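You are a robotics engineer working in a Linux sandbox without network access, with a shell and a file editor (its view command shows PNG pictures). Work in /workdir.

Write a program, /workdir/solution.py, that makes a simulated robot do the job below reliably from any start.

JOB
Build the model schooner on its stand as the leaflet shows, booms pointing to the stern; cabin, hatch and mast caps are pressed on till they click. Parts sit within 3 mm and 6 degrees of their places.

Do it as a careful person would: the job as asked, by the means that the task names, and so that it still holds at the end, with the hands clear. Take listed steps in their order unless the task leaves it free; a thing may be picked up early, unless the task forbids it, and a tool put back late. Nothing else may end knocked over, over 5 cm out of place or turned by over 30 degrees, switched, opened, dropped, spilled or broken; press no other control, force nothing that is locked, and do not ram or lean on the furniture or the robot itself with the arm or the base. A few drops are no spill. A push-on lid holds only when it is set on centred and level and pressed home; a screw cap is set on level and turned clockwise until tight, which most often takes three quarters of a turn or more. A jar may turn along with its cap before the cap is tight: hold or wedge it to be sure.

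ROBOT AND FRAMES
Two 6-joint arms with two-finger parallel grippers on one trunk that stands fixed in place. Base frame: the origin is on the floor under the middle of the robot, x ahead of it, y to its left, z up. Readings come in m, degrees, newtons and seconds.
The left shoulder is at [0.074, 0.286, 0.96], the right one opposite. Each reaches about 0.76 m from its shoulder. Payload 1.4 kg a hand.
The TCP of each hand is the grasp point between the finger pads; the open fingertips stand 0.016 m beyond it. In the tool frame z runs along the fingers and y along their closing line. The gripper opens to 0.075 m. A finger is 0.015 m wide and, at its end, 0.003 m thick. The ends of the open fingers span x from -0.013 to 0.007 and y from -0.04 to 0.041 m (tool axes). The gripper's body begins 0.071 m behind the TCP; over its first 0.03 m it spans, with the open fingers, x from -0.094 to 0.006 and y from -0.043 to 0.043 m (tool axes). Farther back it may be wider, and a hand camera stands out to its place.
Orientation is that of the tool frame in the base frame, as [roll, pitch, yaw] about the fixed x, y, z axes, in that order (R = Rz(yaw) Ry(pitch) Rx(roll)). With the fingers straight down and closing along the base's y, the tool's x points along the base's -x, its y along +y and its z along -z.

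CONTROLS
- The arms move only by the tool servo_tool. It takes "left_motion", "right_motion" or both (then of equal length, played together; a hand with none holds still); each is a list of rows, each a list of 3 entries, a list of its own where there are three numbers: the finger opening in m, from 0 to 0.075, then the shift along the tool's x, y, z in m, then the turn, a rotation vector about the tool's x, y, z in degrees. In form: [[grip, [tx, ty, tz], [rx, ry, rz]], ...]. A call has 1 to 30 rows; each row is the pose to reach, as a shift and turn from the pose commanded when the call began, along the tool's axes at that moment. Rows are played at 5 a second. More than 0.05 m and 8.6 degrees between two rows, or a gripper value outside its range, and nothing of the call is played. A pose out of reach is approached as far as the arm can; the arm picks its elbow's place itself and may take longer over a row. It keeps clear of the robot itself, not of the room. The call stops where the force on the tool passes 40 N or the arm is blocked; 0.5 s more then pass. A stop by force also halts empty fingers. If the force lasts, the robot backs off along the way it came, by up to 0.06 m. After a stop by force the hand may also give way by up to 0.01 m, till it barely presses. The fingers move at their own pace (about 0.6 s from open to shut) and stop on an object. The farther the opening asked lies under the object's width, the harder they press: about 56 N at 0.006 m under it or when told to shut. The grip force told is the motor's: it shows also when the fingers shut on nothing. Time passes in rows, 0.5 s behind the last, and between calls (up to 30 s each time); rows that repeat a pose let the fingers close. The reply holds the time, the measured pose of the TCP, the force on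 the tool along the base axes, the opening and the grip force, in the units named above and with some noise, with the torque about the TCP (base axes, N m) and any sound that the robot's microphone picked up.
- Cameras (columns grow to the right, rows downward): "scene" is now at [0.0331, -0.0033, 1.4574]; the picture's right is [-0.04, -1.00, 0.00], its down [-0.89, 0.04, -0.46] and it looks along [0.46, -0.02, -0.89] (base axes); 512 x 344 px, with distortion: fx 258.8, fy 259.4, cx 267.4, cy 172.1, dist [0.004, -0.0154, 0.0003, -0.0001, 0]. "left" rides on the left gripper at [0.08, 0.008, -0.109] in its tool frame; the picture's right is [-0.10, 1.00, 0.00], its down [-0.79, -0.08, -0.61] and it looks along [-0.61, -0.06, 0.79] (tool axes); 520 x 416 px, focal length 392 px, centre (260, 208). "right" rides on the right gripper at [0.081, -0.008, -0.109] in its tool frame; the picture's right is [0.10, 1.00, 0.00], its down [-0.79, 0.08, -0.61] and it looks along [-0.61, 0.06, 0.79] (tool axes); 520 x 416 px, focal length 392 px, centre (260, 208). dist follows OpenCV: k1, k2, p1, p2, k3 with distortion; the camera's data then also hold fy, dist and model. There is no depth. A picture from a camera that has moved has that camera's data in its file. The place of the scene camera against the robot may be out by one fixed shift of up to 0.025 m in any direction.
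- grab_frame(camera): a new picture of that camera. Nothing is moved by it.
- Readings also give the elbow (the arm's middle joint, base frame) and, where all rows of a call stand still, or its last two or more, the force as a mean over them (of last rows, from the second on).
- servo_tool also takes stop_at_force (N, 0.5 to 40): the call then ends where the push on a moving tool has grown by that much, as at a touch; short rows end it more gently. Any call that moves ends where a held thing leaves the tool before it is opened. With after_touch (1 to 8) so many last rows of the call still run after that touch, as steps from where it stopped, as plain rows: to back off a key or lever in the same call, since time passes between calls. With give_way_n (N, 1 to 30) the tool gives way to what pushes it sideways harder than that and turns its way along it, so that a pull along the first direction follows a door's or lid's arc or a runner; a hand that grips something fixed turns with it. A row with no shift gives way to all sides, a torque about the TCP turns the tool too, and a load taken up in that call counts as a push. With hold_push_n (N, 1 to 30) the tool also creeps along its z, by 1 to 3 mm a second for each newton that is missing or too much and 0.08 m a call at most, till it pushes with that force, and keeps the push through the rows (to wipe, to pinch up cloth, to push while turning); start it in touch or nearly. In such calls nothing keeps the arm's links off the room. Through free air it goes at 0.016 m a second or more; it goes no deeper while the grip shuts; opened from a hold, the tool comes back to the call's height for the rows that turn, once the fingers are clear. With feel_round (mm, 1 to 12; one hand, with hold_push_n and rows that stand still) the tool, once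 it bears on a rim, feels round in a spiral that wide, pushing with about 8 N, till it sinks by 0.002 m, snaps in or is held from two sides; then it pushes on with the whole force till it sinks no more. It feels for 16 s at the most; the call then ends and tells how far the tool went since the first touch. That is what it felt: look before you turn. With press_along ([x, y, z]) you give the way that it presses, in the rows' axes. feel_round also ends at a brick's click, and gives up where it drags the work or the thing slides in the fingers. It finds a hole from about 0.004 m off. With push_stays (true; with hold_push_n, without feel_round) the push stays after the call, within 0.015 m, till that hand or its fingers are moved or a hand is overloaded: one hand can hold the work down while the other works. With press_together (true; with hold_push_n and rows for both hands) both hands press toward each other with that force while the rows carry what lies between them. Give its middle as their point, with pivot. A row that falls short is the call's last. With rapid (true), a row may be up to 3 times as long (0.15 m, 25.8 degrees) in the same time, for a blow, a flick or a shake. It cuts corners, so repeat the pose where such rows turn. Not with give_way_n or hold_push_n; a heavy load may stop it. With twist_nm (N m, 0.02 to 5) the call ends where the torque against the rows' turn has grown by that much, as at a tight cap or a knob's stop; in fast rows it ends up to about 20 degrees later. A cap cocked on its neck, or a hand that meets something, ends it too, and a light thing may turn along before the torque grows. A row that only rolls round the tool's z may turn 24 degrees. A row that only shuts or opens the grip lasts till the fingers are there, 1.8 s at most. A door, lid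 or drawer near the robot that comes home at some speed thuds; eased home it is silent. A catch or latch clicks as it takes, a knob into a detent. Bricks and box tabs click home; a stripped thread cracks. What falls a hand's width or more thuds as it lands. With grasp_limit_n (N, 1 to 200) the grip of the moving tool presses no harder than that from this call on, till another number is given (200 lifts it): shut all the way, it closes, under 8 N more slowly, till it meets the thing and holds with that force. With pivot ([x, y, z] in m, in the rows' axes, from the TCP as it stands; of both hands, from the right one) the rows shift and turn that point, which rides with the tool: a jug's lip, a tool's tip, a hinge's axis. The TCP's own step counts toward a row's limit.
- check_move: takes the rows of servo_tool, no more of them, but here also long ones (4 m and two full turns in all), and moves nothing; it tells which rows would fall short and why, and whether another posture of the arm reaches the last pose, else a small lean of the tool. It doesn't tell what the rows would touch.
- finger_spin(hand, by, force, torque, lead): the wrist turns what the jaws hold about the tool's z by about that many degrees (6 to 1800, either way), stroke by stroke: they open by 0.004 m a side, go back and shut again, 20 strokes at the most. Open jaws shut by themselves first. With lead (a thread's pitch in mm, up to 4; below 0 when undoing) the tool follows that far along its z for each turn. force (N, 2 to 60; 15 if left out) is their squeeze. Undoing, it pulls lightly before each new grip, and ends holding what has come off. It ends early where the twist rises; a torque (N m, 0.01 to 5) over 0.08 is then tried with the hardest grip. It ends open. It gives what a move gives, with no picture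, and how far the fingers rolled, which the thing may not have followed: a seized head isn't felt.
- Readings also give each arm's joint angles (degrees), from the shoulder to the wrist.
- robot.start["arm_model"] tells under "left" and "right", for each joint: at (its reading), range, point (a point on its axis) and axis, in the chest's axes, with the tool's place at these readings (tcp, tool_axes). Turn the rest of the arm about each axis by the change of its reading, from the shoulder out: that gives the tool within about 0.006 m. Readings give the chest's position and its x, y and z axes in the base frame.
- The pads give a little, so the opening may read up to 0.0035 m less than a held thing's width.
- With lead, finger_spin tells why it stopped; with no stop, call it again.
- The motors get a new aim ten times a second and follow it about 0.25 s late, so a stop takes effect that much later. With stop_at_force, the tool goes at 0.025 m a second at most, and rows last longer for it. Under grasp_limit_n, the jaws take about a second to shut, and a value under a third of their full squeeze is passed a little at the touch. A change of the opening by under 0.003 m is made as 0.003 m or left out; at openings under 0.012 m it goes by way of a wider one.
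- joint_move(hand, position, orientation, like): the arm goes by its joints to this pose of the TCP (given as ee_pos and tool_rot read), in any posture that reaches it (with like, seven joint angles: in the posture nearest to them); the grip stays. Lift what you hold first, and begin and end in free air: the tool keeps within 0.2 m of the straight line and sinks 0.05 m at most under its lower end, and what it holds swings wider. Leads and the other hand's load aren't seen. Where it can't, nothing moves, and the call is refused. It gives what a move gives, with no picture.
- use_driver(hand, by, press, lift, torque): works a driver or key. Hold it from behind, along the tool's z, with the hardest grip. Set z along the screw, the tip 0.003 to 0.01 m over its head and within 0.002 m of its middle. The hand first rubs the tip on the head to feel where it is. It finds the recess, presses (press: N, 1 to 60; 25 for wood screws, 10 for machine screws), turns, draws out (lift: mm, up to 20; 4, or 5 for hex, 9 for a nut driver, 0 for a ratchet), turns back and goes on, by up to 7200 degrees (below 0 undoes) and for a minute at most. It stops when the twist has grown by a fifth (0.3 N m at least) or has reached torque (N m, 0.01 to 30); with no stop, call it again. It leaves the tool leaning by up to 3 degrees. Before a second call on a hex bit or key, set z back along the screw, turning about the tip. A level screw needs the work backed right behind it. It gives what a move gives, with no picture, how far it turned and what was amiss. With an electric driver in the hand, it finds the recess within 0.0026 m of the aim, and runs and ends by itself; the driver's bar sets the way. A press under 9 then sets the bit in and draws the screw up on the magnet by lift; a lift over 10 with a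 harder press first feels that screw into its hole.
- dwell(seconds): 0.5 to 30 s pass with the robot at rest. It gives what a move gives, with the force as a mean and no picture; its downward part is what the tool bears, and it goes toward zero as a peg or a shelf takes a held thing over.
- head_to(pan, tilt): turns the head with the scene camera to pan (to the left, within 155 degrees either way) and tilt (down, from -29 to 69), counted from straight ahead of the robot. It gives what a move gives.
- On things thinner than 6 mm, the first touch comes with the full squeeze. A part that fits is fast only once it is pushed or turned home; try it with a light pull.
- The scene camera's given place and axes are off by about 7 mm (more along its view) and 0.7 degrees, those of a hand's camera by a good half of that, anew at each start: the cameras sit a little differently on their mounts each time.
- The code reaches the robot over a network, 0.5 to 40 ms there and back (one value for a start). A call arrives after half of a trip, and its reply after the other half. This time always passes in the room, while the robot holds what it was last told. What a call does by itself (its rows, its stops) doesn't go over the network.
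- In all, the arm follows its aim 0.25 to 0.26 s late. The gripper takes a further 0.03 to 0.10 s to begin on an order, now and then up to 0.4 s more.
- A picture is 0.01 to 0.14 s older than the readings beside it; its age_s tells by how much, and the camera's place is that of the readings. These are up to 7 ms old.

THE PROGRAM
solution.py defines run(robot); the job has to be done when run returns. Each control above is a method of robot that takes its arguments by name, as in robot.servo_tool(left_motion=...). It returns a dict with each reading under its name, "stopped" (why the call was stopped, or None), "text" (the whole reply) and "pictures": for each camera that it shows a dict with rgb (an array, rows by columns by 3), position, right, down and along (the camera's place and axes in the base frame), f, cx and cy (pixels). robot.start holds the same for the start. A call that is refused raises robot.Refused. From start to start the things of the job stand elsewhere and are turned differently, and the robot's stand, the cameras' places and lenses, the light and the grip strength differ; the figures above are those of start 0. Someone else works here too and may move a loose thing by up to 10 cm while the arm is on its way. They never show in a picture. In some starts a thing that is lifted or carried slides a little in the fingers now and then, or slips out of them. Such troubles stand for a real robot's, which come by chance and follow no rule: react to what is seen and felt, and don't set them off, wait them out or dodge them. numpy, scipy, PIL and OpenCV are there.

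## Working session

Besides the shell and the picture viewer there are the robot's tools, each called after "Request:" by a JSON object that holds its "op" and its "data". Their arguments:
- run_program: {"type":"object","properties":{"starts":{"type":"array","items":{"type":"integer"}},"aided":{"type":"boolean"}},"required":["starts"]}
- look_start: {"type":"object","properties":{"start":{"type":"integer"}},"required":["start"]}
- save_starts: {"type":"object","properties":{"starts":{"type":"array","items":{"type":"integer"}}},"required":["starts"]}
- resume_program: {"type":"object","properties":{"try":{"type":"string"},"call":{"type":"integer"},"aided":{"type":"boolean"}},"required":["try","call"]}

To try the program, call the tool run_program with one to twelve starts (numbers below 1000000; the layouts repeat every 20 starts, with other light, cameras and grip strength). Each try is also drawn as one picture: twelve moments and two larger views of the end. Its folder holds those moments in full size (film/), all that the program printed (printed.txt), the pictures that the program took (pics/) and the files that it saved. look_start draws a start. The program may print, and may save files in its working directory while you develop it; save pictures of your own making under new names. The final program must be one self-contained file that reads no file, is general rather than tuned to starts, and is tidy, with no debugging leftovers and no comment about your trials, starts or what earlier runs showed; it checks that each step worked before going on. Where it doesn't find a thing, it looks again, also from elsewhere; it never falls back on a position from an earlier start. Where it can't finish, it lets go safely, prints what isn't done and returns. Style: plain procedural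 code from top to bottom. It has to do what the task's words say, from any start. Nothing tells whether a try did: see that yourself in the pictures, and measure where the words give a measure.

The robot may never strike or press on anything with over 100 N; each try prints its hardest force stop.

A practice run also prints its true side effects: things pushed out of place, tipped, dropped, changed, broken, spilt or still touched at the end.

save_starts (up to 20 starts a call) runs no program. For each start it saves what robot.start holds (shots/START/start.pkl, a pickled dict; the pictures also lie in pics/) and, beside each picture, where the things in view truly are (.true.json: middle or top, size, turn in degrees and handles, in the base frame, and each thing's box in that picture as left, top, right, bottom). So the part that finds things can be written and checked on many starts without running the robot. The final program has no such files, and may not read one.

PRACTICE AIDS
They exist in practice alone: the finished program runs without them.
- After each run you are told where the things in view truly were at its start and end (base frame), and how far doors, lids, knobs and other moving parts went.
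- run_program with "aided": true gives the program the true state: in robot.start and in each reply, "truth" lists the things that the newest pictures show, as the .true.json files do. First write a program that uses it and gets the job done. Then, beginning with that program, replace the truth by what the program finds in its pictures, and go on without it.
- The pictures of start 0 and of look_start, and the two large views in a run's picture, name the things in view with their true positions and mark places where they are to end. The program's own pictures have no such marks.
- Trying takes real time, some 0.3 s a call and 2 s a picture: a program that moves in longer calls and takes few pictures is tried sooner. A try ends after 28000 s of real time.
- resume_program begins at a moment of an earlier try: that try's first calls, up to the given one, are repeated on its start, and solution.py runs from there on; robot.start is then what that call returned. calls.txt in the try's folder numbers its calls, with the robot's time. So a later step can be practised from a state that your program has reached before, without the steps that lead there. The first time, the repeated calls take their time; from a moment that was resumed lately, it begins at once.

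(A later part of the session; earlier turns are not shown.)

```bash
cd /workdir; cat src/c_arm.py src/d_vision.py
```

```text
# ---------------------------------------------------------------- the arms

HANDS = ("left", "right")
SIDE = {"left": 1, "right": -1}
OTHER = {"left": "right", "right": "left"}
SHOULDERS = {hand: frame((0.06, 0.3 * SIDE[hand], 0.96)) for hand in HANDS}
UPPER_ARM, FOREARM, WRIST = 0.264, (0.245, 0, 0.06), 0.074
JOINTS = [((0, 0, 0), Z), ((0.02, 0, 0), Y), ((0, 0, UPPER_ARM), Y), (FOREARM, Y), ((WRIST, 0, 0), Z), ((0, 0, 0), X)]
FLANGE = frame((0.1664, 0, -0.044), turn(Y * 90 * DEG))
LOWEST, HIGHEST = np.array([[-100, -70, -62, -84, -84, -114], [100, 110, 80, 84, 84, 114]]) * DEG
LEVERS = np.array([0.55, 0.55, 0.45, 0.27, 0.2, 0.12])
MASSES = [(1, 1.47, (0, 0, 0.132)), (2, 0.98, (0.122, 0, 0.03)), (3, 0.87, (0.066, 0, 0)), (5, 0.8, (0.075, 0, -0.012))]
STIFFNESS = np.array([80, 80, 80, 10, 10, 10])  # newton metres per radian
FRICTION = np.array([[0.16, 0.17, 0.08, 0.12, 0.34, 0.18],  # how far a joint trails its aim, in degrees
                     [0, 0.048, 0.035, 0.1, 0.1, 0]]) * DEG  # and how much more for each newton metre that it bears
PARKED = np.array([0, -25, 5, 35, 0, 0]) * DEG
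DOWN = turn(Y * np.pi)
OPEN = 0.075


def camera_mount(hand):
    along = unit((-0.61, -0.0598 * SIDE[hand], 0.79))
    right = unit(np.cross(np.cross(along, (-0.0975 * SIDE[hand], 0.9952, 0)), along))
    return frame((0.08, 0.008 * SIDE[hand], -0.109), np.array([right, np.cross(along, right), along]).T)


def link_poses(base, q):
    """The poses of the six links and of the tool."""
    poses = [base]
    for (offset, axis), angle in zip(JOINTS, q):
        poses.append(poses[-1] @ frame(offset, turn(axis * angle)))
    return [*poses[1:], poses[-1] @ FLANGE]


def joints_for(base, tool):
    """The joint angles for a pose of the tool, or for many; beyond its reach the arm is stretched toward it."""
    x, y, z, _ = np.moveaxis(inverse(base) @ tool @ inverse(FLANGE), (-2, -1), (0, 1))
    yaw = np.arctan2(y[3], x[3])
    ahead, aside = np.cos(yaw) * x + np.sin(yaw) * y, np.cos(yaw) * y - np.sin(yaw) * x
    pitch = np.arctan2(-z[0], ahead[0])
    out, up = ahead[3] - JOINTS[1][0][0] - WRIST * np.cos(pitch), z[3] + WRIST * np.sin(pitch)
    length = math.hypot(*FOREARM)
    bend = np.arccos(np.clip((out ** 2 + up ** 2 - UPPER_ARM ** 2 - length ** 2) / (2 * UPPER_ARM * length), -1, 1))
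    shoulder = np.arctan2(out, up) - np.arctan2(length * np.sin(bend), UPPER_ARM + length * np.cos(bend))
    elbow = bend - math.atan2(FOREARM[0], FOREARM[2])
    return np.stack([yaw, shoulder, elbow, wrap(pitch - shoulder - elbow),
                     np.arctan2(aside[0], np.hypot(aside[1], aside[2])), np.arctan2(-aside[2], aside[1])], -1)


def joint_effects(q):
    """How each joint nudges the tool, and the weight that each joint bears."""
    poses = link_poses(np.eye(4), q)
    axes = np.array([pose[:3, :3] @ axis for pose, (_, axis) in zip(poses, JOINTS)])
    points = np.array([pose[:3, 3] for pose in poses[:6]])
    torques = sum((np.arange(6) <= link) * (np.cross(carry(poses[link], centre) - points, -9.81 * mass * Z) * axes).sum(1)
                  for link, mass, centre in MASSES)
    return np.vstack([np.cross(axes, poses[6][:3, 3] - points).T, axes.T]), torques


def finger_bodies(side, opening=0.0):
    levels = [(16, -5, 0, 0, 2.7), (-11, -32, 0, 1.2, 7.6), (-47, -70, 3, 6, 22.6), (-64, -94, 4, 6, 25)]
    sections = [np.array([(7, front, z), (7, outer, z), (heel, back, z), (heel, outer, z)]) + Y * opening / 2
                for z, heel, front, back, outer in levels]
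    return [(np.vstack(pair) * (1, side, 1), "black") for pair in zip(sections, sections[1:])]


def block(xs, ys, zs, step=15):
    return make_shape([(box(xs, ys, zs), "black")], step=step)


FINGERS = {side: make_shape(finger_bodies(side), step=5) for side in (1, -1)}
OPEN_FINGERS = make_shape(finger_bodies(1, OPEN / MM) + finger_bodies(-1, OPEN / MM), creases=False)
OPEN_FINGERS.shares *= OPEN_FINGERS.points[:, 2] > -44 * MM
PALM = block((-94, 9), (-45, 45), (-100, -62))
MOTOR = block((-82, -6), (-38, 38), (-200, -100))
CAMERA_STALK = {hand: block((0, 101), (8 * SIDE[hand] - 15, 8 * SIDE[hand] + 15), (-138, -99)) for hand in HANDS}
LINKS = {1: block((-35, 35), (-45, 45), (0, 300), 30), 2: block((-35, 280), (-42, 42), (0, 95), 30),
         3: block((-35, 108), (-45, 45), (-38, 85), 30)}
PLATFORM = (block((-200, 164), (-424, 424), (800, 867), 12), np.eye(4))


def gripper(tool, opening):
    """The fingers and the palm of a hand, as (shape, pose) pairs."""
    return [(FINGERS[side], tool @ frame(Y * side * opening / 2)) for side in (1, -1)] + [(PALM, tool)]


# ---------------------------------------------------------------- fitting shapes to pictures

def make_view(picture):
    """A picture without distortion; its pose and what blocks its sight are set by the caller."""
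    rgb, focal, centre = picture["rgb"], picture["f"], np.array([picture["cx"], picture["cy"]]) - 0.5
    if "dist" in picture:
        old = np.array([[focal, 0, centre[0]], [0, picture["fy"], centre[1]], [0, 0, 1]])
        new = np.array([[focal, 0, centre[0]], [0, focal, centre[1]], [0, 0, 1]])
        rgb = cv2.undistort(rgb, old, np.asarray(picture["dist"], float), None, new)
    axes = Rotation.from_matrix(np.array([picture["right"], picture["down"], picture["along"]]).T).as_matrix()
    return Record(rgb=rgb, image=cv2.GaussianBlur(rgb.astype(np.float32), (0, 0), 0.6), focal=focal, centre=centre,
                  size=np.array(rgb.shape[1::-1]), pose=frame(picture["position"], axes), blockers=[], fields={})


def project(view, points):
    local = (np.asarray(points) - view.pose[:3, 3]) @ view.pose[:3, :3]
    return local[..., :2] / np.maximum(local[..., 2:], 1e-3) * view.focal + view.centre


def on_level(view, pixels, height):
    """Where the rays through these pixels meet the level plane at that height."""
    flat = (np.asarray(pixels, float) - view.centre) / view.focal
    rays = np.concatenate([flat, np.ones_like(flat[..., :1])], -1) @ view.pose[:3, :3].T
    return view.pose[:3, 3] + rays * (height - view.pose[2, 3]) / np.minimum(rays[..., 2:], -1e-3)


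def pixels_at(image, pixels):
    pixels = np.asarray(pixels, np.float32)
    return cv2.remap(image, pixels[..., 0], pixels[..., 1], cv2.INTER_LINEAR, borderMode=cv2.BORDER_REPLICATE)


def in_the_way(view, points):
    """The blockers that may come between the camera and these points."""
    if not view.blockers or not len(points):
        return []
    middle, eye = points.mean(0), view.pose[:3, 3]
    centres = np.array([pose[:3, :3] @ shape.centre + pose[:3, 3] for shape, pose in view.blockers]) - eye
    along = np.clip(centres @ (middle - eye) / norm(middle - eye) ** 2, 0, 1)
    aside = np.linalg.norm(centres - along[:, None] * (middle - eye), axis=1) - np.linalg.norm(points - middle, axis=1).max()
    return [blocker for blocker, distance in zip(view.blockers, aside) if distance < blocker[0].radius + 0.01]


def in_sight(view, points):
    """Which points show in the view; lying on a blocker doesn't hide them."""
    pixels, rays = project(view, points), view.pose[:3, 3] - points
    seen = ((pixels > 3) & (pixels < view.size - 4)).all(1)
    points = points + rays * 2.2 * MM / np.linalg.norm(rays, axis=1, keepdims=True)
    for shape, pose in in_the_way(view, points[seen]):
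        if seen.any():
            back = inverse(pose)
            seen[seen] = ~hidden_by(shape, carry(back, points[seen]), carry(back, view.pose[:3, 3]), 0.5 * MM)
    return seen


def visible_edges(shape, pose, view):
    """Edge points of the shape that the view shows: their indices, pixels and picture normals."""
    eye = carry(inverse(pose), view.pose[:3, 3])
    rays = eye - shape.points
    rays /= np.linalg.norm(rays, axis=1, keepdims=True)
    first, second = (rays * shape.first).sum(1), (rays * shape.second).sum(1)
    outline = (first > 0) != (second > 0)
    index = np.flatnonzero(outline | ((shape.kinds > 0) & (first > 0.12) & (second > 0.12)))
    index = index[in_sight(view, carry(pose, shape.points[index]))]
    index = index[~hidden_by(shape, shape.points[index], eye, -0.15 * MM)]
    pixels = project(view, carry(pose, shape.points[index]))
    along = project(view, carry(pose, shape.points[index] + shape.tangents[index] * MM)) - pixels
    length = np.linalg.norm(along, axis=1, keepdims=True) + 1e-9
    depth = np.linalg.norm(eye - shape.points[index], axis=1)
    weights = shape.shares[index] * np.minimum(1, length[:, 0] * depth / (view.focal * MM))
    weights *= np.where(outline[index] | (shape.kinds[index] == 2), 1, 0.5)
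    return Record(index=index, pixels=pixels, normals=along[:, ::-1] * (1, -1) / length, weights=weights)


def edge_profiles(view, edges, reach):
    """Edge strength, 0 to 1, across each edge point from -reach to reach pixels in half pixels."""
    offsets = np.arange(-2 * reach - 2, 2 * reach + 3) / 2
    across = edges.pixels[:, None] + offsets[:, None] * edges.normals[:, None]
    along = (edges.normals[:, ::-1] * (1, -1))[:, None] * 1.3
    left, middle, right = (pixels_at(view.image, across + k * along) for k in (-1, 0, 1))
    colours = (left + middle + right) / 3
    level = np.sqrt(colours[:, 2:-2].mean(2) + 15)
    normal = np.linalg.norm(colours[:, 4:] - colours[:, :-4], axis=2)
    lengthwise = np.linalg.norm(right - left, axis=2)[:, 2:-2]
    return np.maximum(normal - 0.35 * lengthwise, 0) / level


def edge_candidates(view, edges, reach):
    """Up to three likely places of each edge along its normal, with their strengths."""
    strength = edge_profiles(view, edges, reach)
    low, middle, high = strength[:, :-2], strength[:, 1:-1], strength[:, 2:]
    peaks = np.where((middle >= low) & (middle > high), middle, 0)
    best = np.argsort(-peaks, axis=1)[:, :3]
    low, middle, high, peaks = (np.take_along_axis(a, best, 1) for a in (low, middle, high, peaks))
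    fraction = np.clip((low - high) / np.minimum(2 * (low - 2 * middle + high), -1e-6), -0.5, 0.5)
    relative = np.sqrt(peaks / (peaks[:, :1] + 1e-6))
    return (best + 1 + fraction) / 2 - reach, peaks ** 2 / (peaks ** 2 + 1.0) * relative


def edge_slopes(view, pose, points, normals):
    """How far each edge point moves along its picture normal with each part of a nudge of the pose."""
    arms = points @ pose[:3, :3].T
    local = (arms + pose[:3, 3] - view.pose[:3, 3]) @ view.pose[:3, :3]
    rate = np.column_stack([normals, -(normals * local[:, :2]).sum(1) / local[:, 2]]) * (view.focal / local[:, 2:])
    rate = rate @ view.pose[:3, :3].T
    return np.hstack([rate, np.cross(arms, rate)])


def fit_shape(shape, guess, view, doubt, reaches=(6, 3, 2), start=None):
    """The pose near the guess that lays the shape's edges on those in the view."""
    pose = guess if start is None else start
    prior = np.linalg.inv(doubt)
    fit = Record(pose=pose, support=0.0, count=0.0, information=np.zeros((6, 6)), pull=np.zeros(6))
    for reach in reaches:
        edges = visible_edges(shape, pose, view)
        if edges.weights.sum() < 2:
            break
        places, strengths = edge_candidates(view, edges, reach)
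        points, rows = shape.points[edges.index], np.arange(len(places))
        for width in np.maximum(reach * np.array([0.6, 0.4, 0.3, 0.22]), 0.7):
            gaps = places - ((project(view, carry(pose, points)) - edges.pixels) * edges.normals).sum(1)[:, None]
            votes = strengths / (1 + (gaps / width) ** 2) ** 2
            pick = votes.argmax(1)
            weights = votes[rows, pick] * edges.weights
            fit.count, fit.support = edges.weights.sum(), weights.sum() / edges.weights.sum()
            weights *= 6 / (1 + weights.sum() / 30)
            slopes = edge_slopes(view, pose, points, edges.normals)
            fit.information, fit.pull = slopes.T @ (slopes * weights[:, None]), slopes.T @ (weights * gaps[rows, pick])
            step = np.linalg.solve(fit.information + prior, fit.pull + prior @ step_between(pose, guess))
            fit.pull -= fit.information @ step
            fit.pose = pose = nudged(pose, step)
    return fit


def edge_field(image, blur):
    """For each pixel how strongly an edge runs in which direction, as three numbers."""
    image = cv2.GaussianBlur(image, (0, 0), 0.7 * blur)
    level = np.sqrt(image.mean(2) + 15)[..., None]
    dx, dy = (cv2.Sobel(image, -1, *order) * (blur / 4) / level for order in ((1, 0), (0, 1)))
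    field = np.dstack([(dx * dx).sum(2), (dx * dy).sum(2), (dy * dy).sum(2)])
    return field / (field[..., :1] + field[..., 2:] + 3.0)


def windows(field, reach):
    """The square round each pixel of the field."""
    padded = np.pad(np.atleast_3d(field), ((reach, reach), (reach, reach), (0, 0)))
    return np.lib.stride_tricks.sliding_window_view(padded, (2 * reach + 1,) * 2, axis=(0, 1))


def edge_scores(squares, edges):
    """How much edge is found under these edge points, for each shift of them."""
    (u, v), (a, b) = edges.pixels.round().astype(int).T, edges.normals.T
    return np.tensordot(np.float32([a * a - 0.3, 2 * a * b, b * b - 0.3] * edges.weights).T, squares[v, u], 2)


def peak_of(scores):
    return np.array(np.unravel_index(scores.argmax(), scores.shape)[::-1])


def shift_scores(view, edges, reach):
    """How much of these edges is found in the view, for each shift of them up to that many pixels."""
    blur = max(1, round(reach / 16))
    if (blur, reach) not in view.fields:
        view.fields = {(blur, reach): windows(edge_field(view.image, blur), reach)}
    return edge_scores(view.fields[blur, reach], edges) / (edges.weights.sum() + 4)


PALETTE = {  # logarithms of red over green, of green over blue and of the brightness; how much the saturation varies
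    "black": (0.05, 0.05, 4.5, 0), "red": (0.8, 0.11, 4.74, 0.2), "white": (0.05, 0.09, 5.35, 0),
    "yellow": (0.19, 1.15, 4.96, 0.2), "blue": (-0.28, -0.42, 4.7, 0.25), "green": (-0.42, 0.52, 4.76, 0.2),
    "pale wood": (0.23, 0.46, 4.97, 0.05), "wood": (0.44, 0.55, 4.6, 0.15), "dark wood": (0.41, 0.31, 4.2, 0.15),
    "brass": (0.35, 0.95, 4.7, 0.22), "cloth": (0.07, 0.14, 5.25, 0), "table": (0.22, 0.3, 4.73, 0.05)}


def likeness(pixels, colour):
    """How well these pixels go with a colour in any light, from 0 to 1."""
    red, green, blue = np.moveaxis(np.log(pixels + 12), -1, 0)
    *mean, varies = PALETTE[colour]
    ways = np.array([(0.05, 0.08, -0.42), (varies * mean[0], varies * mean[1], 0)])
    off = np.stack([red - green, green - blue, (red + green + blue) / 3], -1) - mean - 0.5 * ways[0]
    return np.exp(-(off @ np.linalg.inv(np.diag([0.06, 0.07, 0.2]) ** 2 + ways.T @ ways) * off).sum(-1) / 2)


def colour_share(pixels, colour):
    """How sure it is that these pixels have that colour and don't show the table or the tray; sunlight may bleach any colour."""
    own = likeness(pixels, colour)
    share = own / (own + 0.02 + sum(likeness(pixels, other) for other in ("table", "pale wood") if other != colour))
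    return np.float32(np.maximum(share, 0.6 * (pixels[..., :2].min(-1) > 240)))


def visible_skin(shape, pose, view):
    """The pixels of surface points that the view shows, and their colours."""
    eye = carry(inverse(pose), view.pose[:3, 3])
    rays = eye - shape.skin[:, :3]
    facing = (rays * shape.skin[:, 3:6]).sum(1) / np.linalg.norm(rays, axis=1)
    skin = shape.skin[facing > 0.15 + 0.7 * (np.arange(len(rays)) * 0.618 % 1)]
    skin = skin[in_sight(view, carry(pose, skin[:, :3])) & ~hidden_by(shape, skin[:, :3], eye, -0.15 * MM)]
    return project(view, carry(pose, skin[:, :3])), np.array([solid.colour for solid in shape.solids])[skin[:, 6].astype(int)]


def rate(fit, shape, view):
    """Gives a fit a score for how well its edges and colours suit the view, and a merit for how much of it they explain."""
    pixels, colours = visible_skin(shape, fit.pose, view)
    coloured = sum(colour_share(pixels_at(view.image, pixels[colours == colour][None]), colour).sum() for colour in set(colours))
    fit.score = fit.support * fit.count / (fit.count + 4) + 0.4 * coloured / max(len(pixels), 1)
    fit.merit = (fit.support - 0.25) * fit.count + 0.3 * (coloured - 0.4 * len(pixels))
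    return fit
```

```bash
cd /workdir; cat src/e_world.py
```

```text
# ---------------------------------------------------------------- what is known: one Kalman filter over all poses

world = Record()
ARM_ERRORS = np.array([[1.5, 1.5, 1.5, 4, 2.5, 2.5],  # joint offsets in degrees
                       [0.01, 0.05, 0.1, 0.8, 1.5, 2],  # flex in degrees per newton metre
                       [0.03, 0.03, 0.02, 0.03, 0.03, 0.03],  # backlash
                       [0.08, 0.08, 0.08, 0.14, 0.14, 0.14]]) * DEG  # a rest that drifts with the posture
USUAL_ERRORS = np.array([[0, 0, 0, -1, 0, 0], [0, 0.03, 0.03, 0.5, 0.9, 0.6], [-0.148, -0.055, -0.02, 0, -0.04, -0.035], [0] * 6]) * DEG


def add_node(name, local, doubt, parent=None, **more):
    """A pose that rides on its parent's; the filter holds its error as a nudge along the parent's axes."""
    slots = len(world.covariance) + np.arange(len(doubt))
    world.covariance = block_diag(world.covariance, doubt)
    world.nodes.append(Record(name=name, local=local, parent=parent, slots=slots, effect=np.eye(6), **more))
    return world.nodes[-1]


def pose_of(node):
    return np.eye(4) if node is None else pose_of(node.parent) @ node.local


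def slopes_of(node, point):
    """How the filter's unknowns nudge the node about this point, along the base axes."""
    slopes = np.zeros((6, len(world.covariance)))
    while node is not None:
        above = pose_of(node.parent)
        slopes[:, node.slots] = lever(point - carry(above, node.local[:3, 3])) @ both(above[:3, :3]) @ node.effect
        node = node.parent
    return slopes


def doubt_between(node, reference, point):
    slopes = slopes_of(node, point) - slopes_of(reference, point)
    return slopes @ world.covariance @ slopes.T


def learn(node, reference, information, pull):
    """Takes in a measurement of the node against the reference: its information and its pull on the node."""
    point = pose_of(node)[:3, 3]
    slopes = slopes_of(node, point) - slopes_of(reference, point)
    shared = world.covariance @ slopes.T
    gain = shared @ np.linalg.inv(np.eye(6) + information @ slopes @ shared)
    change = gain @ pull
    world.covariance -= gain @ information @ shared.T
    world.covariance = (world.covariance + world.covariance.T) / 2
    for each in world.nodes:
        if each.name in HANDS:
            each.errors += change[each.slots].reshape(4, 6)
            update_arm(each)
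        else:
            each.local = nudged(each.local, change[each.slots])


def attach(node, parent):
    """From now on the node rides on this parent."""
    pose, above = pose_of(node), pose_of(parent)
    change = np.eye(len(world.covariance))
    change[node.slots] = both(above[:3, :3].T) @ (slopes_of(node, pose[:3, 3]) - slopes_of(parent, pose[:3, 3]))
    world.covariance = change @ world.covariance @ change.T
    node.parent, node.local = parent, inverse(above) @ pose


def loosen(node, doubt, about=None):
    """Allows for an unknown nudge of the node, given along the axes and about the origin of a pose."""
    about = pose_of(node) if about is None else about
    into = both(pose_of(node.parent)[:3, :3].T) @ lever(pose_of(node)[:3, 3] - about[:3, 3]) @ both(about[:3, :3])
    world.covariance[np.ix_(node.slots, node.slots)] += into @ doubt @ into.T


def reset(node, parent, local, doubt):
    world.covariance[node.slots, :] = world.covariance[:, node.slots] = 0
    world.covariance[np.ix_(node.slots, node.slots)] = doubt
    node.parent, node.local = parent, local


def error_terms(arm, q):
    return np.array([np.ones(6), joint_effects(q)[1], np.where(arm.forward, 1, -1), np.ones(6)])


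def update_arm(arm):
    """The true joint angles and tool pose that follow from the arm's reading."""
    arm.q = arm.reading + (arm.errors * arm.terms).sum(0)
    arm.local = link_poses(np.eye(4), arm.q)[6]


def note_reading(arm, tool):
    reading = joints_for(SHOULDERS[arm.name], tool)
    moved, arm.reading = norm(reading - arm.reading), reading
    kept, drift = np.exp(-moved / (30 * DEG)) * (0.95 if moved > 0.3 * DEG else 1), arm.slots[18:]
    arm.errors[3] *= kept
    world.covariance[drift, :] *= kept
    world.covariance[:, drift] *= kept
    world.covariance[drift, drift] += (1 - kept ** 2) * ARM_ERRORS[3] ** 2
    arm.terms = error_terms(arm, reading)
    update_arm(arm)
    arm.effect = np.tile(joint_effects(arm.q)[0], 4) * arm.terms.ravel()


def read_tool(reply, hand):
    return frame(reply[hand + "_ee_pos"], Rotation.from_euler("xyz", reply[hand + "_tool_rot"], degrees=True).as_matrix())


def note_reply(reply):
    for hand, arm in world.arms.items():
        note_reading(arm, read_tool(reply, hand))
        arm.width = reply[hand + "_width"]
    return reply


def begin(robot):
    vars(world).update(robot=robot, covariance=np.zeros((0, 0)), nodes=[], things=[], lost=[], arms={}, fitted={},
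                       fixtures={"platform": PLATFORM}, head=None, clicks=0, random=np.random.default_rng(1))
    for hand in HANDS:
        tool = read_tool(robot.start, hand)
        base = add_node("shoulder", shifted(SHOULDERS[hand], (-0.013, 0, 0.004)), spread(14, 0.15))
        arm = add_node(hand, np.eye(4), np.diag(ARM_ERRORS.ravel() ** 2), base, errors=USUAL_ERRORS.copy(),
                       reading=joints_for(SHOULDERS[hand], tool), command=tool, opening=OPEN, synced=False,
                       forward=np.ones(6, bool), trim=np.zeros(6), trims=0)
        arm.camera = add_node("camera", camera_mount(hand), spread((3, 3, 4), 0.4), arm, casts=[],
                              given=inverse(tool) @ make_view(robot.start["pictures"][hand]).pose)
        world.arms[hand] = arm
    note_reply(robot.start)


def add_thing(name, local, doubt, parent=None, socket=None):
    """A thing of the kit; its socket is the hole or pin that it is in or on, and misses counts the views that lacked it."""
    world.things.append(add_node(name, local, doubt, parent, shape=SHAPES[name], socket=socket, misses=0,
                                 confirmed=False, clicked=False))
    return world.things[-1]


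def forget(thing):
    world.lost.append(Record(name=thing.name, shape=thing.shape, local=pose_of(thing), parent=None))
    world.things = [other for other in world.things if not rides_on(other, thing)]
    world.fitted = {seat: part for seat, part in world.fitted.items() if part in world.things}


def named(name):
    return [thing for thing in world.things if thing.name == name]


def rides_on(node, other):
    return node is not None and (node is other or rides_on(node.parent, other))


def middle_of(thing):
    return carry(pose_of(thing), thing.shape.centre)


def arm_bodies(arm, q=None, opening=None):
    """An arm's bodies as (shape, pose) pairs: fingers, palm, motor, links and camera."""
    poses = link_poses(arm.parent.local, arm.q if q is None else q)
    return (gripper(poses[6], arm.width if opening is None else opening) + [(MOTOR, poses[6])]
            + [(shape, poses[link]) for link, shape in LINKS.items()] + [(CAMERA_STALK[arm.name], poses[6])])


def placed(things):
    return [(thing.shape, pose_of(thing)) for thing in things]


def snapshot():
    return world.covariance.copy(), [(node, node.local, vars(node).get("errors", np.zeros(0)).copy()) for node in world.nodes]


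def restore(saved):
    world.covariance = saved[0].copy()
    for node, local, errors in saved[1]:
        node.local = local
        if node.name in HANDS:
            node.errors = errors.copy()
            update_arm(node)


# ---------------------------------------------------------------- looking

FIT_NOISE = spread(0.08, 0.06)


def aim_view(view, without=()):
    """Gives the view its present pose and all that may block its sight."""
    view.pose = pose_of(view.camera)
    view.robot = [body for arm in world.arms.values() for body in arm_bodies(arm)[:3 if view.camera is arm.camera else None]]
    view.blockers = view.robot + placed(thing for thing in world.things if thing not in without)
    return view


def balance(view):
    """Takes the camera's colour cast out of a view; it is learnt from the bare table."""
    places = box(np.linspace(0.25, 0.6, 15), np.linspace(-0.45, 0.45, 40), [TABLE])
    pixels = project(view, places[in_sight(view, places)])
    if len(pixels) > 50 and len(view.camera.casts) < 7:
        view.camera.casts.append(np.median(-np.diff(np.log(pixels_at(view.image, pixels[None])[0] + 12)), 0) - PALETTE["table"][:2])
    red, blue = np.median(view.camera.casts, 0).clip(-0.12, 0.12) if view.camera.casts else (0, 0)
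    view.image = (view.image + 12) * np.exp(np.float32([-red, 0, blue])) - 12
    return view


def take_picture(arm):
    view = make_view(world.robot.grab_frame(camera=arm.name)["pictures"][arm.name])
    note_reading(arm, view.pose @ inverse(arm.camera.given))
    view.camera = arm.camera
    return balance(aim_view(view))


def scene_picture():
    view = make_view(world.robot.grab_frame(camera="scene")["pictures"]["scene"])
    world.head = view.camera = world.head or add_node("head", view.pose, spread(15, 0.8), casts=[])
    return balance(aim_view(view))


def evidence(fit, pose, noise):
    """A fit's information and its pull on this pose, weakened by an error that the fit can't know of."""
    damping = np.linalg.inv(np.eye(6) + fit.information @ noise)
    return damping @ fit.information, damping @ (fit.pull + fit.information @ step_between(pose, fit.pose))


def slid(view, pose, shape, pixels):
    """The pose shifted by that many pixels in the picture."""
    distance = (carry(pose, shape.centre) - view.pose[:3, 3]) @ view.pose[:3, 2]
    return shifted(pose, view.pose[:3, :2] @ pixels * distance / view.focal)


def search_starts(view, shape, pose, root, edges, moves, reach):
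    """Poses to start a fit from: stepped along the doubt that changes the outline most, then slid to suit the picture."""
    shifts = np.linalg.lstsq(edges.normals, moves, rcond=0.05)[0]
    _, sizes, modes = np.linalg.svd((moves - edges.normals @ shifts) / len(moves) ** 0.5, full_matrices=False)
    pixels = np.dstack(np.meshgrid(*[np.arange(-reach, reach + 1)] * 2))
    unlikely = (pixels @ np.linalg.inv(shifts @ shifts.T + 4 * np.eye(2)) * pixels).sum(2)
    count, found = min(int(sizes[0]), 7), []
    for amount in np.arange(-count, count + 1) * 2.5 / max(count, 1):
        turned = nudged(pose, root @ modes[0] * amount)
        turned = slid(view, turned, shape, -shifts @ modes[0] * amount)
        scores = shift_scores(view, visible_edges(shape, turned, view), reach) - 0.004 * (unlikely + amount ** 2)
        found.append((scores.max(), amount, slid(view, turned, shape, peak_of(scores) - reach)))
    return [start for _, _, start in sorted(found, reverse=True)[:3]]


def measure(view, thing):
    """Fits a thing where it is expected. Returns the fit, or None where too little of it is in sight."""
    aim_view(view, [thing])
    shape, pose = thing.shape, pose_of(thing)
    edges = visible_edges(shape, pose, view)
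    if edges.weights.sum() < 10:
        return None
    doubt = doubt_between(thing, view.camera, pose[:3, 3]) + FIT_NOISE
    root = np.linalg.cholesky(doubt)
    moves = edge_slopes(view, pose, shape.points[edges.index], edges.normals) @ root
    reach = int(min(3 * np.linalg.norm(moves, axis=1).max() + 2, 80))
    starts = [pose] + (search_starts(view, shape, pose, root, edges, moves, reach) if reach > 7 else [])
    fits = [rate(fit_shape(shape, pose, view, doubt, (min(reach, 6), 3, 2) if reach > 3 else (3, 2), start), shape, view) for start in starts]
    for fit in fits:
        fit.surprise = norm(np.linalg.solve(root, step_between(pose, fit.pose))) ** 2
    fit = max(fits, key=lambda fit: fit.score - 0.004 * fit.surprise)
    fit.good = fit.surprise < 40 and fit.support > 0.22 and fit.score > np.interp(reach, (5, 25), (0.4, 0.6 + 4 / (fit.count + 10)))
    if fit.good:
        learn(thing, view.camera, *evidence(fit, pose, FIT_NOISE))
    return fit


def measure_all(view, things):
    """Measures these things, the plainest first. An unsure camera tries several to begin with and keeps the best outcome."""
    amounts = {thing: visible_edges(thing.shape, pose_of(thing), aim_view(view, [thing])).weights.sum() for thing in things}
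    order = [thing for thing in sorted(amounts, key=amounts.get, reverse=True) if amounts[thing] >= 10]
    unsure = [thing for thing in order if np.trace(doubt_between(thing, view.camera, middle_of(thing))[:3, :3]) > 0.008 ** 2]
    before, outcomes = snapshot(), []
    for first in unsure[:4] or order[:1]:
        restore(before)
        fits = {thing: measure(view, thing) for thing in sorted(order, key=lambda thing: thing is not first)}
        fits = {thing: fit for thing, fit in fits.items() if fit}
        outcomes.append((sum(fit.score * fit.count for fit in fits.values() if fit.good), len(outcomes), fits, snapshot()))
    _, _, fits, after = max(outcomes, default=(0, 0, {}, before))
    restore(after)
    return fits


def mean_score(fits):
    return sum(fit.score * fit.count for fit in fits.values()) / max(1, sum(fit.count for fit in fits.values()))


def study(view, *slips):
    """Measures all that a view shows. A slip, (thing, doubt, about), is taken to have happened only if that suits the picture better."""
    groups = [[thing for thing in world.things if rides_on(thing, slip[0]) and not any(rides_on(thing, later[0]) for later in slips[k + 1:])]
              for k, slip in enumerate(slips)]
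    view.fits = measure_all(view, [thing for thing in world.things if not any(thing in group for group in groups)])
    for slip, group in zip(slips, groups):
        before = snapshot()
        fits, after = measure_all(view, group), snapshot()
        restore(before)
        loosen(*slip)
        wider = measure_all(view, group)
        amount = sum(fit.count for fit in wider.values() if fit.good)
        if amount and mean_score(wider) > mean_score(fits) + 0.04 + 1.5 / amount:
            log("  slipped", slip[0].name, round(mean_score(fits), 2), round(mean_score(wider), 2), step_between(dict((n, l) for n, l, _ in after[1])[slip[0]], slip[0].local) * (1000, 1000, 1000, 57, 57, 57))  #D
            fits = wider
        else:
            restore(after)
        view.fits |= fits
    for thing, fit in view.fits.items():
        thing.misses = 0 if fit.good else thing.misses + (fit.count > 20 and fit.score < 0.4)
    return aim_view(view)


def look(arm, *slips):
    return study(take_picture(arm), *slips)


def shows(view, thing):
    return thing in view.fits and bool(view.fits[thing].good)


def calibrate_mount(arm):
    """Finds the camera's place on its hand from the outline of the open fingers."""
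    view, tool = take_picture(arm), pose_of(arm)
    view.blockers = [(PALM, tool)]
    shift = peak_of(shift_scores(view, visible_edges(OPEN_FINGERS, tool, view), 30)) - 30
    start = shifted(tool, view.pose[:3, :2] @ shift * 0.14 / view.focal)
    fit = fit_shape(OPEN_FINGERS, tool, view, doubt_between(arm, arm.camera, tool[:3, 3]), (10, 6, 3, 2, 2), start)
    log("  mount", arm.name, round(fit.support, 2))  #D
    if fit.support > 0.4:
        learn(arm, arm.camera, *evidence(fit, tool, FIT_NOISE))
    return fit.support > 0.4
```

```bash
cd /workdir; cat src/f_motion.py
```

```text
# ---------------------------------------------------------------- moving

RUN_UP = np.array([0.35, 0.6, 0.6, 0.8, 0.9, 0.8]) * DEG


def leeway(arm, q):
    """How far each joint is from its limit; the wrist also has to stay ahead of the shoulder."""
    reading, upper, lower = q - arm.errors[0], q[..., 1:2], q[..., 1:2] + q[..., 2:3]
    out = UPPER_ARM * np.sin(upper) + FOREARM[0] * np.cos(lower) + FOREARM[2] * np.sin(lower)
    return np.where(out > 0.08, np.minimum(reading - LOWEST, HIGHEST - reading), -1)


def reach(arm, tool):
    """The joint angles for this pose of the tool, or None."""
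    q = joints_for(arm.parent.local, tool)
    return q if leeway(arm, q).min() > 0 else None


def joints_or_trouble(arm, tool):
    q = reach(arm, tool)
    if q is None:
        raise Trouble("out of the %s arm's reach" % arm.name)
    return q


def tool_at(arm, q):
    return link_poses(arm.parent.local, q)[6]


def load_of(arm):
    return next((thing for thing in world.things if thing.parent is arm), None)


def other_arm(arm):
    return world.arms[OTHER[arm.name]]


def obstacles_for(arm, without=(), other_at=None):
    """All that this arm has to keep clear of, with the other arm where it is or in the given posture."""
    things = [thing for thing in world.things if not any(rides_on(thing, other) for other in (arm, *without))]
    return boxed([(placed(things), 0), (world.fixtures.values(), 0.004), (arm_bodies(other_arm(arm), other_at), 0.025)])


def boxed(groups):
    """Obstacles from groups of bodies, each group with a distance to keep on top."""
    bodies = [body for group, _ in groups for body in group]
    clouds = [carry(pose, shape.cloud) for shape, pose in bodies]
    return Record(bodies=bodies, clouds=clouds, pads=np.array([pad for group, pad in groups for _ in group]),
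                  low=np.array([cloud.min(0) for cloud in clouds]), high=np.array([cloud.max(0) for cloud in clouds]))


def gap(bodies, obstacles, enough=0.05, floor=TABLE, hopeless=-3 * MM):
    """The least distance of these bodies from the table and the obstacles, up to what is enough."""
    least = enough
    for shape, pose in bodies:
        corners = carry(pose, shape.corners)
        low, high = corners.min(0), corners.max(0)
        least = min(least, low[2] - floor)
        apart = np.maximum(obstacles.low - high, low - obstacles.high).max(1) - obstacles.pads
        for k in np.flatnonzero(apart < least):
            if least < hopeless:
                return least
            (other, other_pose), cloud, pad = obstacles.bodies[k], obstacles.clouds[k], obstacles.pads[k]
            near = cloud[(np.maximum(low - cloud, cloud - high) < max(least, 0) + pad).all(1)]
            if len(near):
                least = min(least, clearance(shape, (near - pose[:3, 3]) @ pose[:3, :3]).min() - pad)
            least = min(least, clearance(other, carry(inverse(other_pose) @ pose, shape.cloud)).min() - pad)
    return least


def moving_bodies(arm, q, opening=None):
    """The bodies of the arm and of its load at these joint angles."""
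    bodies = arm_bodies(arm, q, opening)
    return bodies + [(thing.shape, bodies[2][1] @ thing.local) for thing in world.things if thing.parent is arm]


def span(one, two):
    return np.linalg.norm((one - two) * LEVERS, axis=-1)


def within_limits(arm, q):
    return np.clip(q, LOWEST + arm.errors[0] + DEG, HIGHEST + arm.errors[0] - DEG)


def tightened(corners, is_free):
    """The way with its needless corners left out and the others drawn in."""
    rest, corners = corners[1:], corners[:1]
    while rest:
        skip = next((n for n in range(len(rest) - 1, 0, -1) if is_free(corners[-1], rest[n])), 0)
        corners, rest = corners + [rest[skip]], rest[skip + 1:]
    for share, k in itertools.product((0.6, 0.35, 0.2), range(1, len(corners) - 1)):
        before, corner, after = corners[k - 1:k + 2]
        chord = before + (after - before) * span(before, corner) / (span(before, corner) + span(corner, after))
        nearer = corner + share * (chord - corner)
        if is_free(before, nearer) and is_free(nearer, after):
            corners[k] = nearer
    return corners


def find_way(arm, goal):
    """Corner postures of a free way to the goal: two trees of postures grow from its ends till they meet."""
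    obstacles, start, opening = obstacles_for(arm), arm.q, max(arm.opening, arm.width)
    limits = np.minimum(np.minimum(leeway(arm, start), leeway(arm, goal)), 0) - 1e-9
    ends = [(gap(moving_bodies(arm, end, opening), obstacles, hopeless=-1) - 2 * MM, end) for end in (start, goal)]

    def advance(a, b, margin):
        done, last = 0.0, a
        while done < span(a, b):
            q = a + (b - a) * done / span(a, b)
            needed = min(margin, *(room + 8 * margin * span(q, end) for room, end in ends))
            spare = gap(moving_bodies(arm, q, opening), obstacles, needed + 0.04, hopeless=needed) - needed
            if spare < 0 or (leeway(arm, q) < limits).any():
                return last
            done, last = done + 0.6 * spare + 0.005, q
        return b

    def grow(tree, toward, margin):
        branch = tree[span(np.array([branch[-1] for branch in tree]), toward).argmin()]
        tip = advance(branch[-1], toward, margin)
        if tip is toward or span(tip, branch[-1]) > 0.01:
            tree.append(branch + [tip if tip is toward else 0.8 * tip + 0.2 * branch[-1]])
        return tip is toward

    for margin, rounds in ((0.022, 80), (0.013, 200), (0.005, 500)):
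        trees = [[start]], [[goal]]
        for k in range(rounds):
            near, far = trees[k % 2], trees[1 - k % 2]
            if k < 11:
                aim = joints_for(arm.parent.local, shifted(tool_at(arm, near[0][0]), Z * 0.04 * ((k + 1) // 2)))
            else:
                tip = near[world.random.integers(len(near))][-1]
                aim = tip + world.random.uniform() * (PARKED - tip) * (0, 1, 1, 0.5, 0.5, 0) * (k % 3 > 0)
                aim = aim + world.random.normal(size=6) * world.random.uniform(0.02, 0.16) / np.sqrt(LEVERS)
            count = len(near)
            if k:
                grow(near, within_limits(arm, aim), margin)
            if (len(near) > count or not k) and grow(far, near[-1][-1], margin):
                if margin < 0.01: log("  hard way", margin, k)  #D
                return tightened(trees[0][-1] + trees[1][-1][-2::-1], lambda a, b: advance(a, b, margin) is b)
    log("no way", [round(room * 1000) for room, _ in ends], start / DEG, goal / DEG)  #D
    raise Trouble("no free way for the %s arm" % arm.name)


def note_loss(thing):
    """A held thing has left the fingers: it has slid home if it was on a pin or in a hole, else it has to be found again."""
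    if thing.socket:
        attach(thing, thing.socket.parent)
        thing.local, thing.misses = frame(thing.socket.local[:3, 3], thing.local[:3, :3]), 2
        loosen(thing, spread(1, (1, 1, 5)))
    else:
        forget(thing)


def send(arm, aims):
    """Plays these poses, given as the robot reads them, as rows."""
    for first in range(0, len(aims), 30):
        rows = [inverse(arm.command) @ aim for aim in aims[first:first + 30]]
        rows = [[arm.opening, row[:3, 3].tolist(), (turn_of(row[:3, :3]) / DEG).tolist()] for row in rows]
        reply = note_reply(world.robot.servo_tool(**{arm.name + "_motion": rows}))
        arm.command = aims[first:first + 30][-1]
        world.clicks += "click" in str(reply.get("heard"))
        if reply.get("heard"): log("  heard", reply["heard"])  #D
        if "out of reach" in reply["text"]:
            log("  short row", arm.q / DEG)  #D
            arm.synced = False
        if reply["stopped"]:
            arm.command, arm.synced = read_tool(reply, arm.name), False
            for load in filter(None, map(load_of, world.arms.values())) if "left the tool" in reply["stopped"] else ():
                note_loss(load)
            raise Trouble("the %s arm was stopped: %s" % (arm.name, reply["stopped"]))


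def aim_for(arm, q, push):
    """What to ask of the joints so that they rest at q: ahead of it by their friction, by the load and by a push of the tool."""
    effects, torques = joint_effects(q)
    load, point = load_of(arm), Z * 0.016
    if load:
        point, push = carry(load.local, load.shape.centre), push + Z * sum(solid.weight for solid in load.shape.solids)
    extra = effects.T @ np.concatenate([push, np.cross(tool_at(arm, q)[:3, :3] @ point, push)])
    lead = np.where(arm.forward, 1, -1) * (FRICTION[0] + FRICTION[1] * abs(torques)) + arm.trim
    lead += extra * (1 / STIFFNESS + np.maximum(arm.errors[1], 0) * (norm(push) > 4))
    return np.clip(q - (arm.errors * error_terms(arm, q)).sum(0) + lead, LOWEST, HIGHEST)


def play(arm, path, pushes=(0, 0, 0)):
    """Follows a path of true joint angles, with a push for all of it or for each posture."""
    aims, last, asked = [], arm.q, joints_for(SHOULDERS[arm.name], arm.command)
    for q, push in zip(path, np.broadcast_to(pushes, (len(path), 3))):
        back = np.where(arm.forward, last - q, q - last) * LEVERS
        arm.forward, last = arm.forward ^ (back > 0.45 * MM), np.where((back < 0) | (back > 0.45 * MM), q, last)
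        aim = aim_for(arm, q, push)
        step = joint_effects(aim)[0] @ (aim - asked)
        count = math.ceil(max(norm(step[:3]) / 0.042, norm(step[3:]) / (7.2 * DEG), 1))
        aims += [link_poses(SHOULDERS[arm.name], each)[6] for each in np.linspace(asked, aim, count + 1)[1:]]
        asked = aim
    send(arm, aims)


def note_trim(arm, q):
    """Learns from where a slow move through free air has ended how the aim has to be trimmed."""
    arm.trim = np.clip(arm.trim + (q - arm.q) / (1.4 + 0.6 * arm.trims), -3 * DEG, 3 * DEG)
    arm.trims = min(arm.trims + 1, 3)


def sync(arm):
    """Makes the robot's commanded pose known again, by a move of the joints to where the arm is."""
    aim = link_poses(SHOULDERS[arm.name], aim_for(arm, arm.q, np.zeros(3)))[6]
    angles = Rotation.from_matrix(aim[:3, :3]).as_euler("xyz", degrees=True)
    try:
        note_reply(world.robot.joint_move(hand=arm.name, position=aim[:3, 3].tolist(), orientation=angles.tolist()))
        arm.command, arm.synced = aim, True
    except world.robot.Refused:
        log("  sync refused")  #D
        arm.synced = False


def travel(arm, goal):
    """Goes to a posture by a free way; the other arm is parked if it is in the way."""
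    other = boxed([(arm_bodies(other_arm(arm)), 0.025)])
    if goal is not PARKED and not load_of(other_arm(arm)):
        if min(gap(moving_bodies(arm, q), other, floor=0) for q in np.linspace(goal, arm.q, 5)[:-1]) < 0.02:
            park(other_arm(arm))
    arm.trim, arm.trims = np.zeros(6), 0
    if not arm.synced:
        sync(arm)
    corners, path = find_way(arm, goal), []
    for a, b in zip(corners, corners[1:]):
        tools = [tool_at(arm, q) for q in np.linspace(a, b, 6)]
        steps = [step_between(one, two) for one, two in zip(tools, tools[1:])]
        count = math.ceil(5 * max(max(norm(step[:3]) / 0.035, norm(step[3:]) / (6 * DEG)) for step in steps) + 1e-6)
        path += [*np.linspace(a, b, count + 1)[1:], b]
    play(arm, path)
    if span(arm.q, goal) > 0.012:
        play(arm, [goal] * 3)
    if span(arm.q, goal) > 0.03:
        arm.synced = False
        raise Trouble("the %s arm didn't get where it was sent" % arm.name)


def park(arm):
    if abs(arm.q - PARKED).max() > 5 * DEG:
        travel(arm, PARKED)


def glide(arm, goal, pace=0.01, push=(0, 0, 0)):
    """Moves the tool straight to the goal, by that far a row. Returns the joint angles that it should end with."""
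    start = pose_of(arm)
    step = step_between(start, goal)
    count = math.ceil(max(norm(step[:3]) / pace, norm(step[3:]) / (4 * DEG), 1))
    path = [joints_for(arm.parent.local, nudged(start, step * min(1, k / count))) for k in range(1, count + 2)]
    play(arm, path, push)
    return path[-1]


def run_in(arm, goal, back):
    """Comes to the goal from a little way back, so that each joint always runs in from the same side."""
    q = joints_or_trouble(arm, goal)
    run = joints_for(arm.parent.local, shifted(goal, back)) - q
    run = np.maximum(abs(run), RUN_UP) * np.where(run > -0.02 * DEG, 1, -1)
    run *= min(1, *((leeway(arm, q) + 3 * DEG) / abs(run)), 5 * DEG / abs(run).max())
    play(arm, [q + run * share for share in (0.7, 1, 1, 0.6, 0.3, 0.15, 0.06, 0, 0)])
    note_trim(arm, q)


def set_opening(arm, opening):
    arm.opening = opening
    send(arm, [arm.command] * 2)


# ---------------------------------------------------------------- choosing where to look from

def view_postures(arm, target, distance, count, tilt):
    """Postures in which the camera looks past the fingertips at the target, from about that distance."""
    mount = arm.camera.local
    for _ in range(count):
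        yaw, pitch, roll, far, up, side = world.random.uniform(-1, 1, 6)
        axes = turn(Z * yaw * np.pi) @ turn(Y * (pitch + 0.3) * -tilt * DEG) @ turn(X * roll * tilt * 0.7 * DEG) @ DOWN
        sight = mount[:3, :3] @ unit((0.12 * side, -0.2 + 0.1 * up, 1))
        q = reach(arm, frame(target - axes @ (mount[:3, 3] + sight * distance * (1 + 0.12 * far)), axes))
        if q is not None and leeway(arm, q).min() > 3 * DEG:
            yield q


def view_from(arm, q, without=()):
    """What the arm's camera would have before it in this posture."""
    blockers = placed(thing for thing in world.things if not rides_on(thing, arm) and thing not in without)
    own = moving_bodies(arm, q, OPEN)
    return Record(pose=own[2][1] @ arm.camera.local, focal=392, centre=np.array([260, 208]), size=np.array([520, 416]),
                  blockers=blockers + own[:3] + own[8:] + arm_bodies(other_arm(arm)))


def first_free(arm, postures, avoid=()):
    """The first of these postures that leaves the open hand plenty of room, or None."""
    obstacles = [obstacles_for(arm, other_at=None if load_of(other_arm(arm)) else PARKED), boxed([([PLATFORM, *avoid], 0.02)])]
    return next((q for q in postures if all(gap(moving_bodies(arm, q, OPEN), each) > 0.018 for each in obstacles)), None)


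def best_view(arm, things, target, distance, earlier=(), avoid=()):
    """A free posture from which the things show well near the target, from another side than the earlier places, or None."""
    scored = []
    for q in itertools.islice(view_postures(arm, target, distance, 2000, 65), 100):
        amounts = []
        for thing in things:
            view, pose = view_from(arm, q, [thing]), pose_of(thing)
            edges = visible_edges(thing.shape, pose, view)
            amounts.append(edges.weights @ np.exp(-np.linalg.norm(carry(pose, thing.shape.points[edges.index]) - target, axis=1) / 0.06))
        sight = view.pose[:3, 3] - target
        fresh = min([1] + [0.1 + norm(np.cross(unit(sight), unit(place - target))) for place in earlier])
        scored.append((np.prod(amounts) ** (1 / len(things)) * fresh / norm(sight) / (1 + 0.3 * span(q, arm.q)), len(scored), q))
    return first_free(arm, [q for score, _, q in sorted(scored, reverse=True) if score > 0], avoid)


def go_to_see(things, target, distance, earlier=(), avoid=(), arms=None):
    """Brings the camera of an empty hand to where it shows these things. Returns that arm, or None."""
    arms = arms or sorted(world.arms.values(), key=lambda arm: norm(arm.parent.local[:3, 3] - target))
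    for factor, arm in itertools.product((1, 1.35, 1.8), arms):
        posture = None if load_of(arm) else best_view(arm, things, target, distance * factor, earlier, avoid)
        if posture is not None:
            arm.opening = OPEN
            travel(arm, posture)
            return arm
    return None
```

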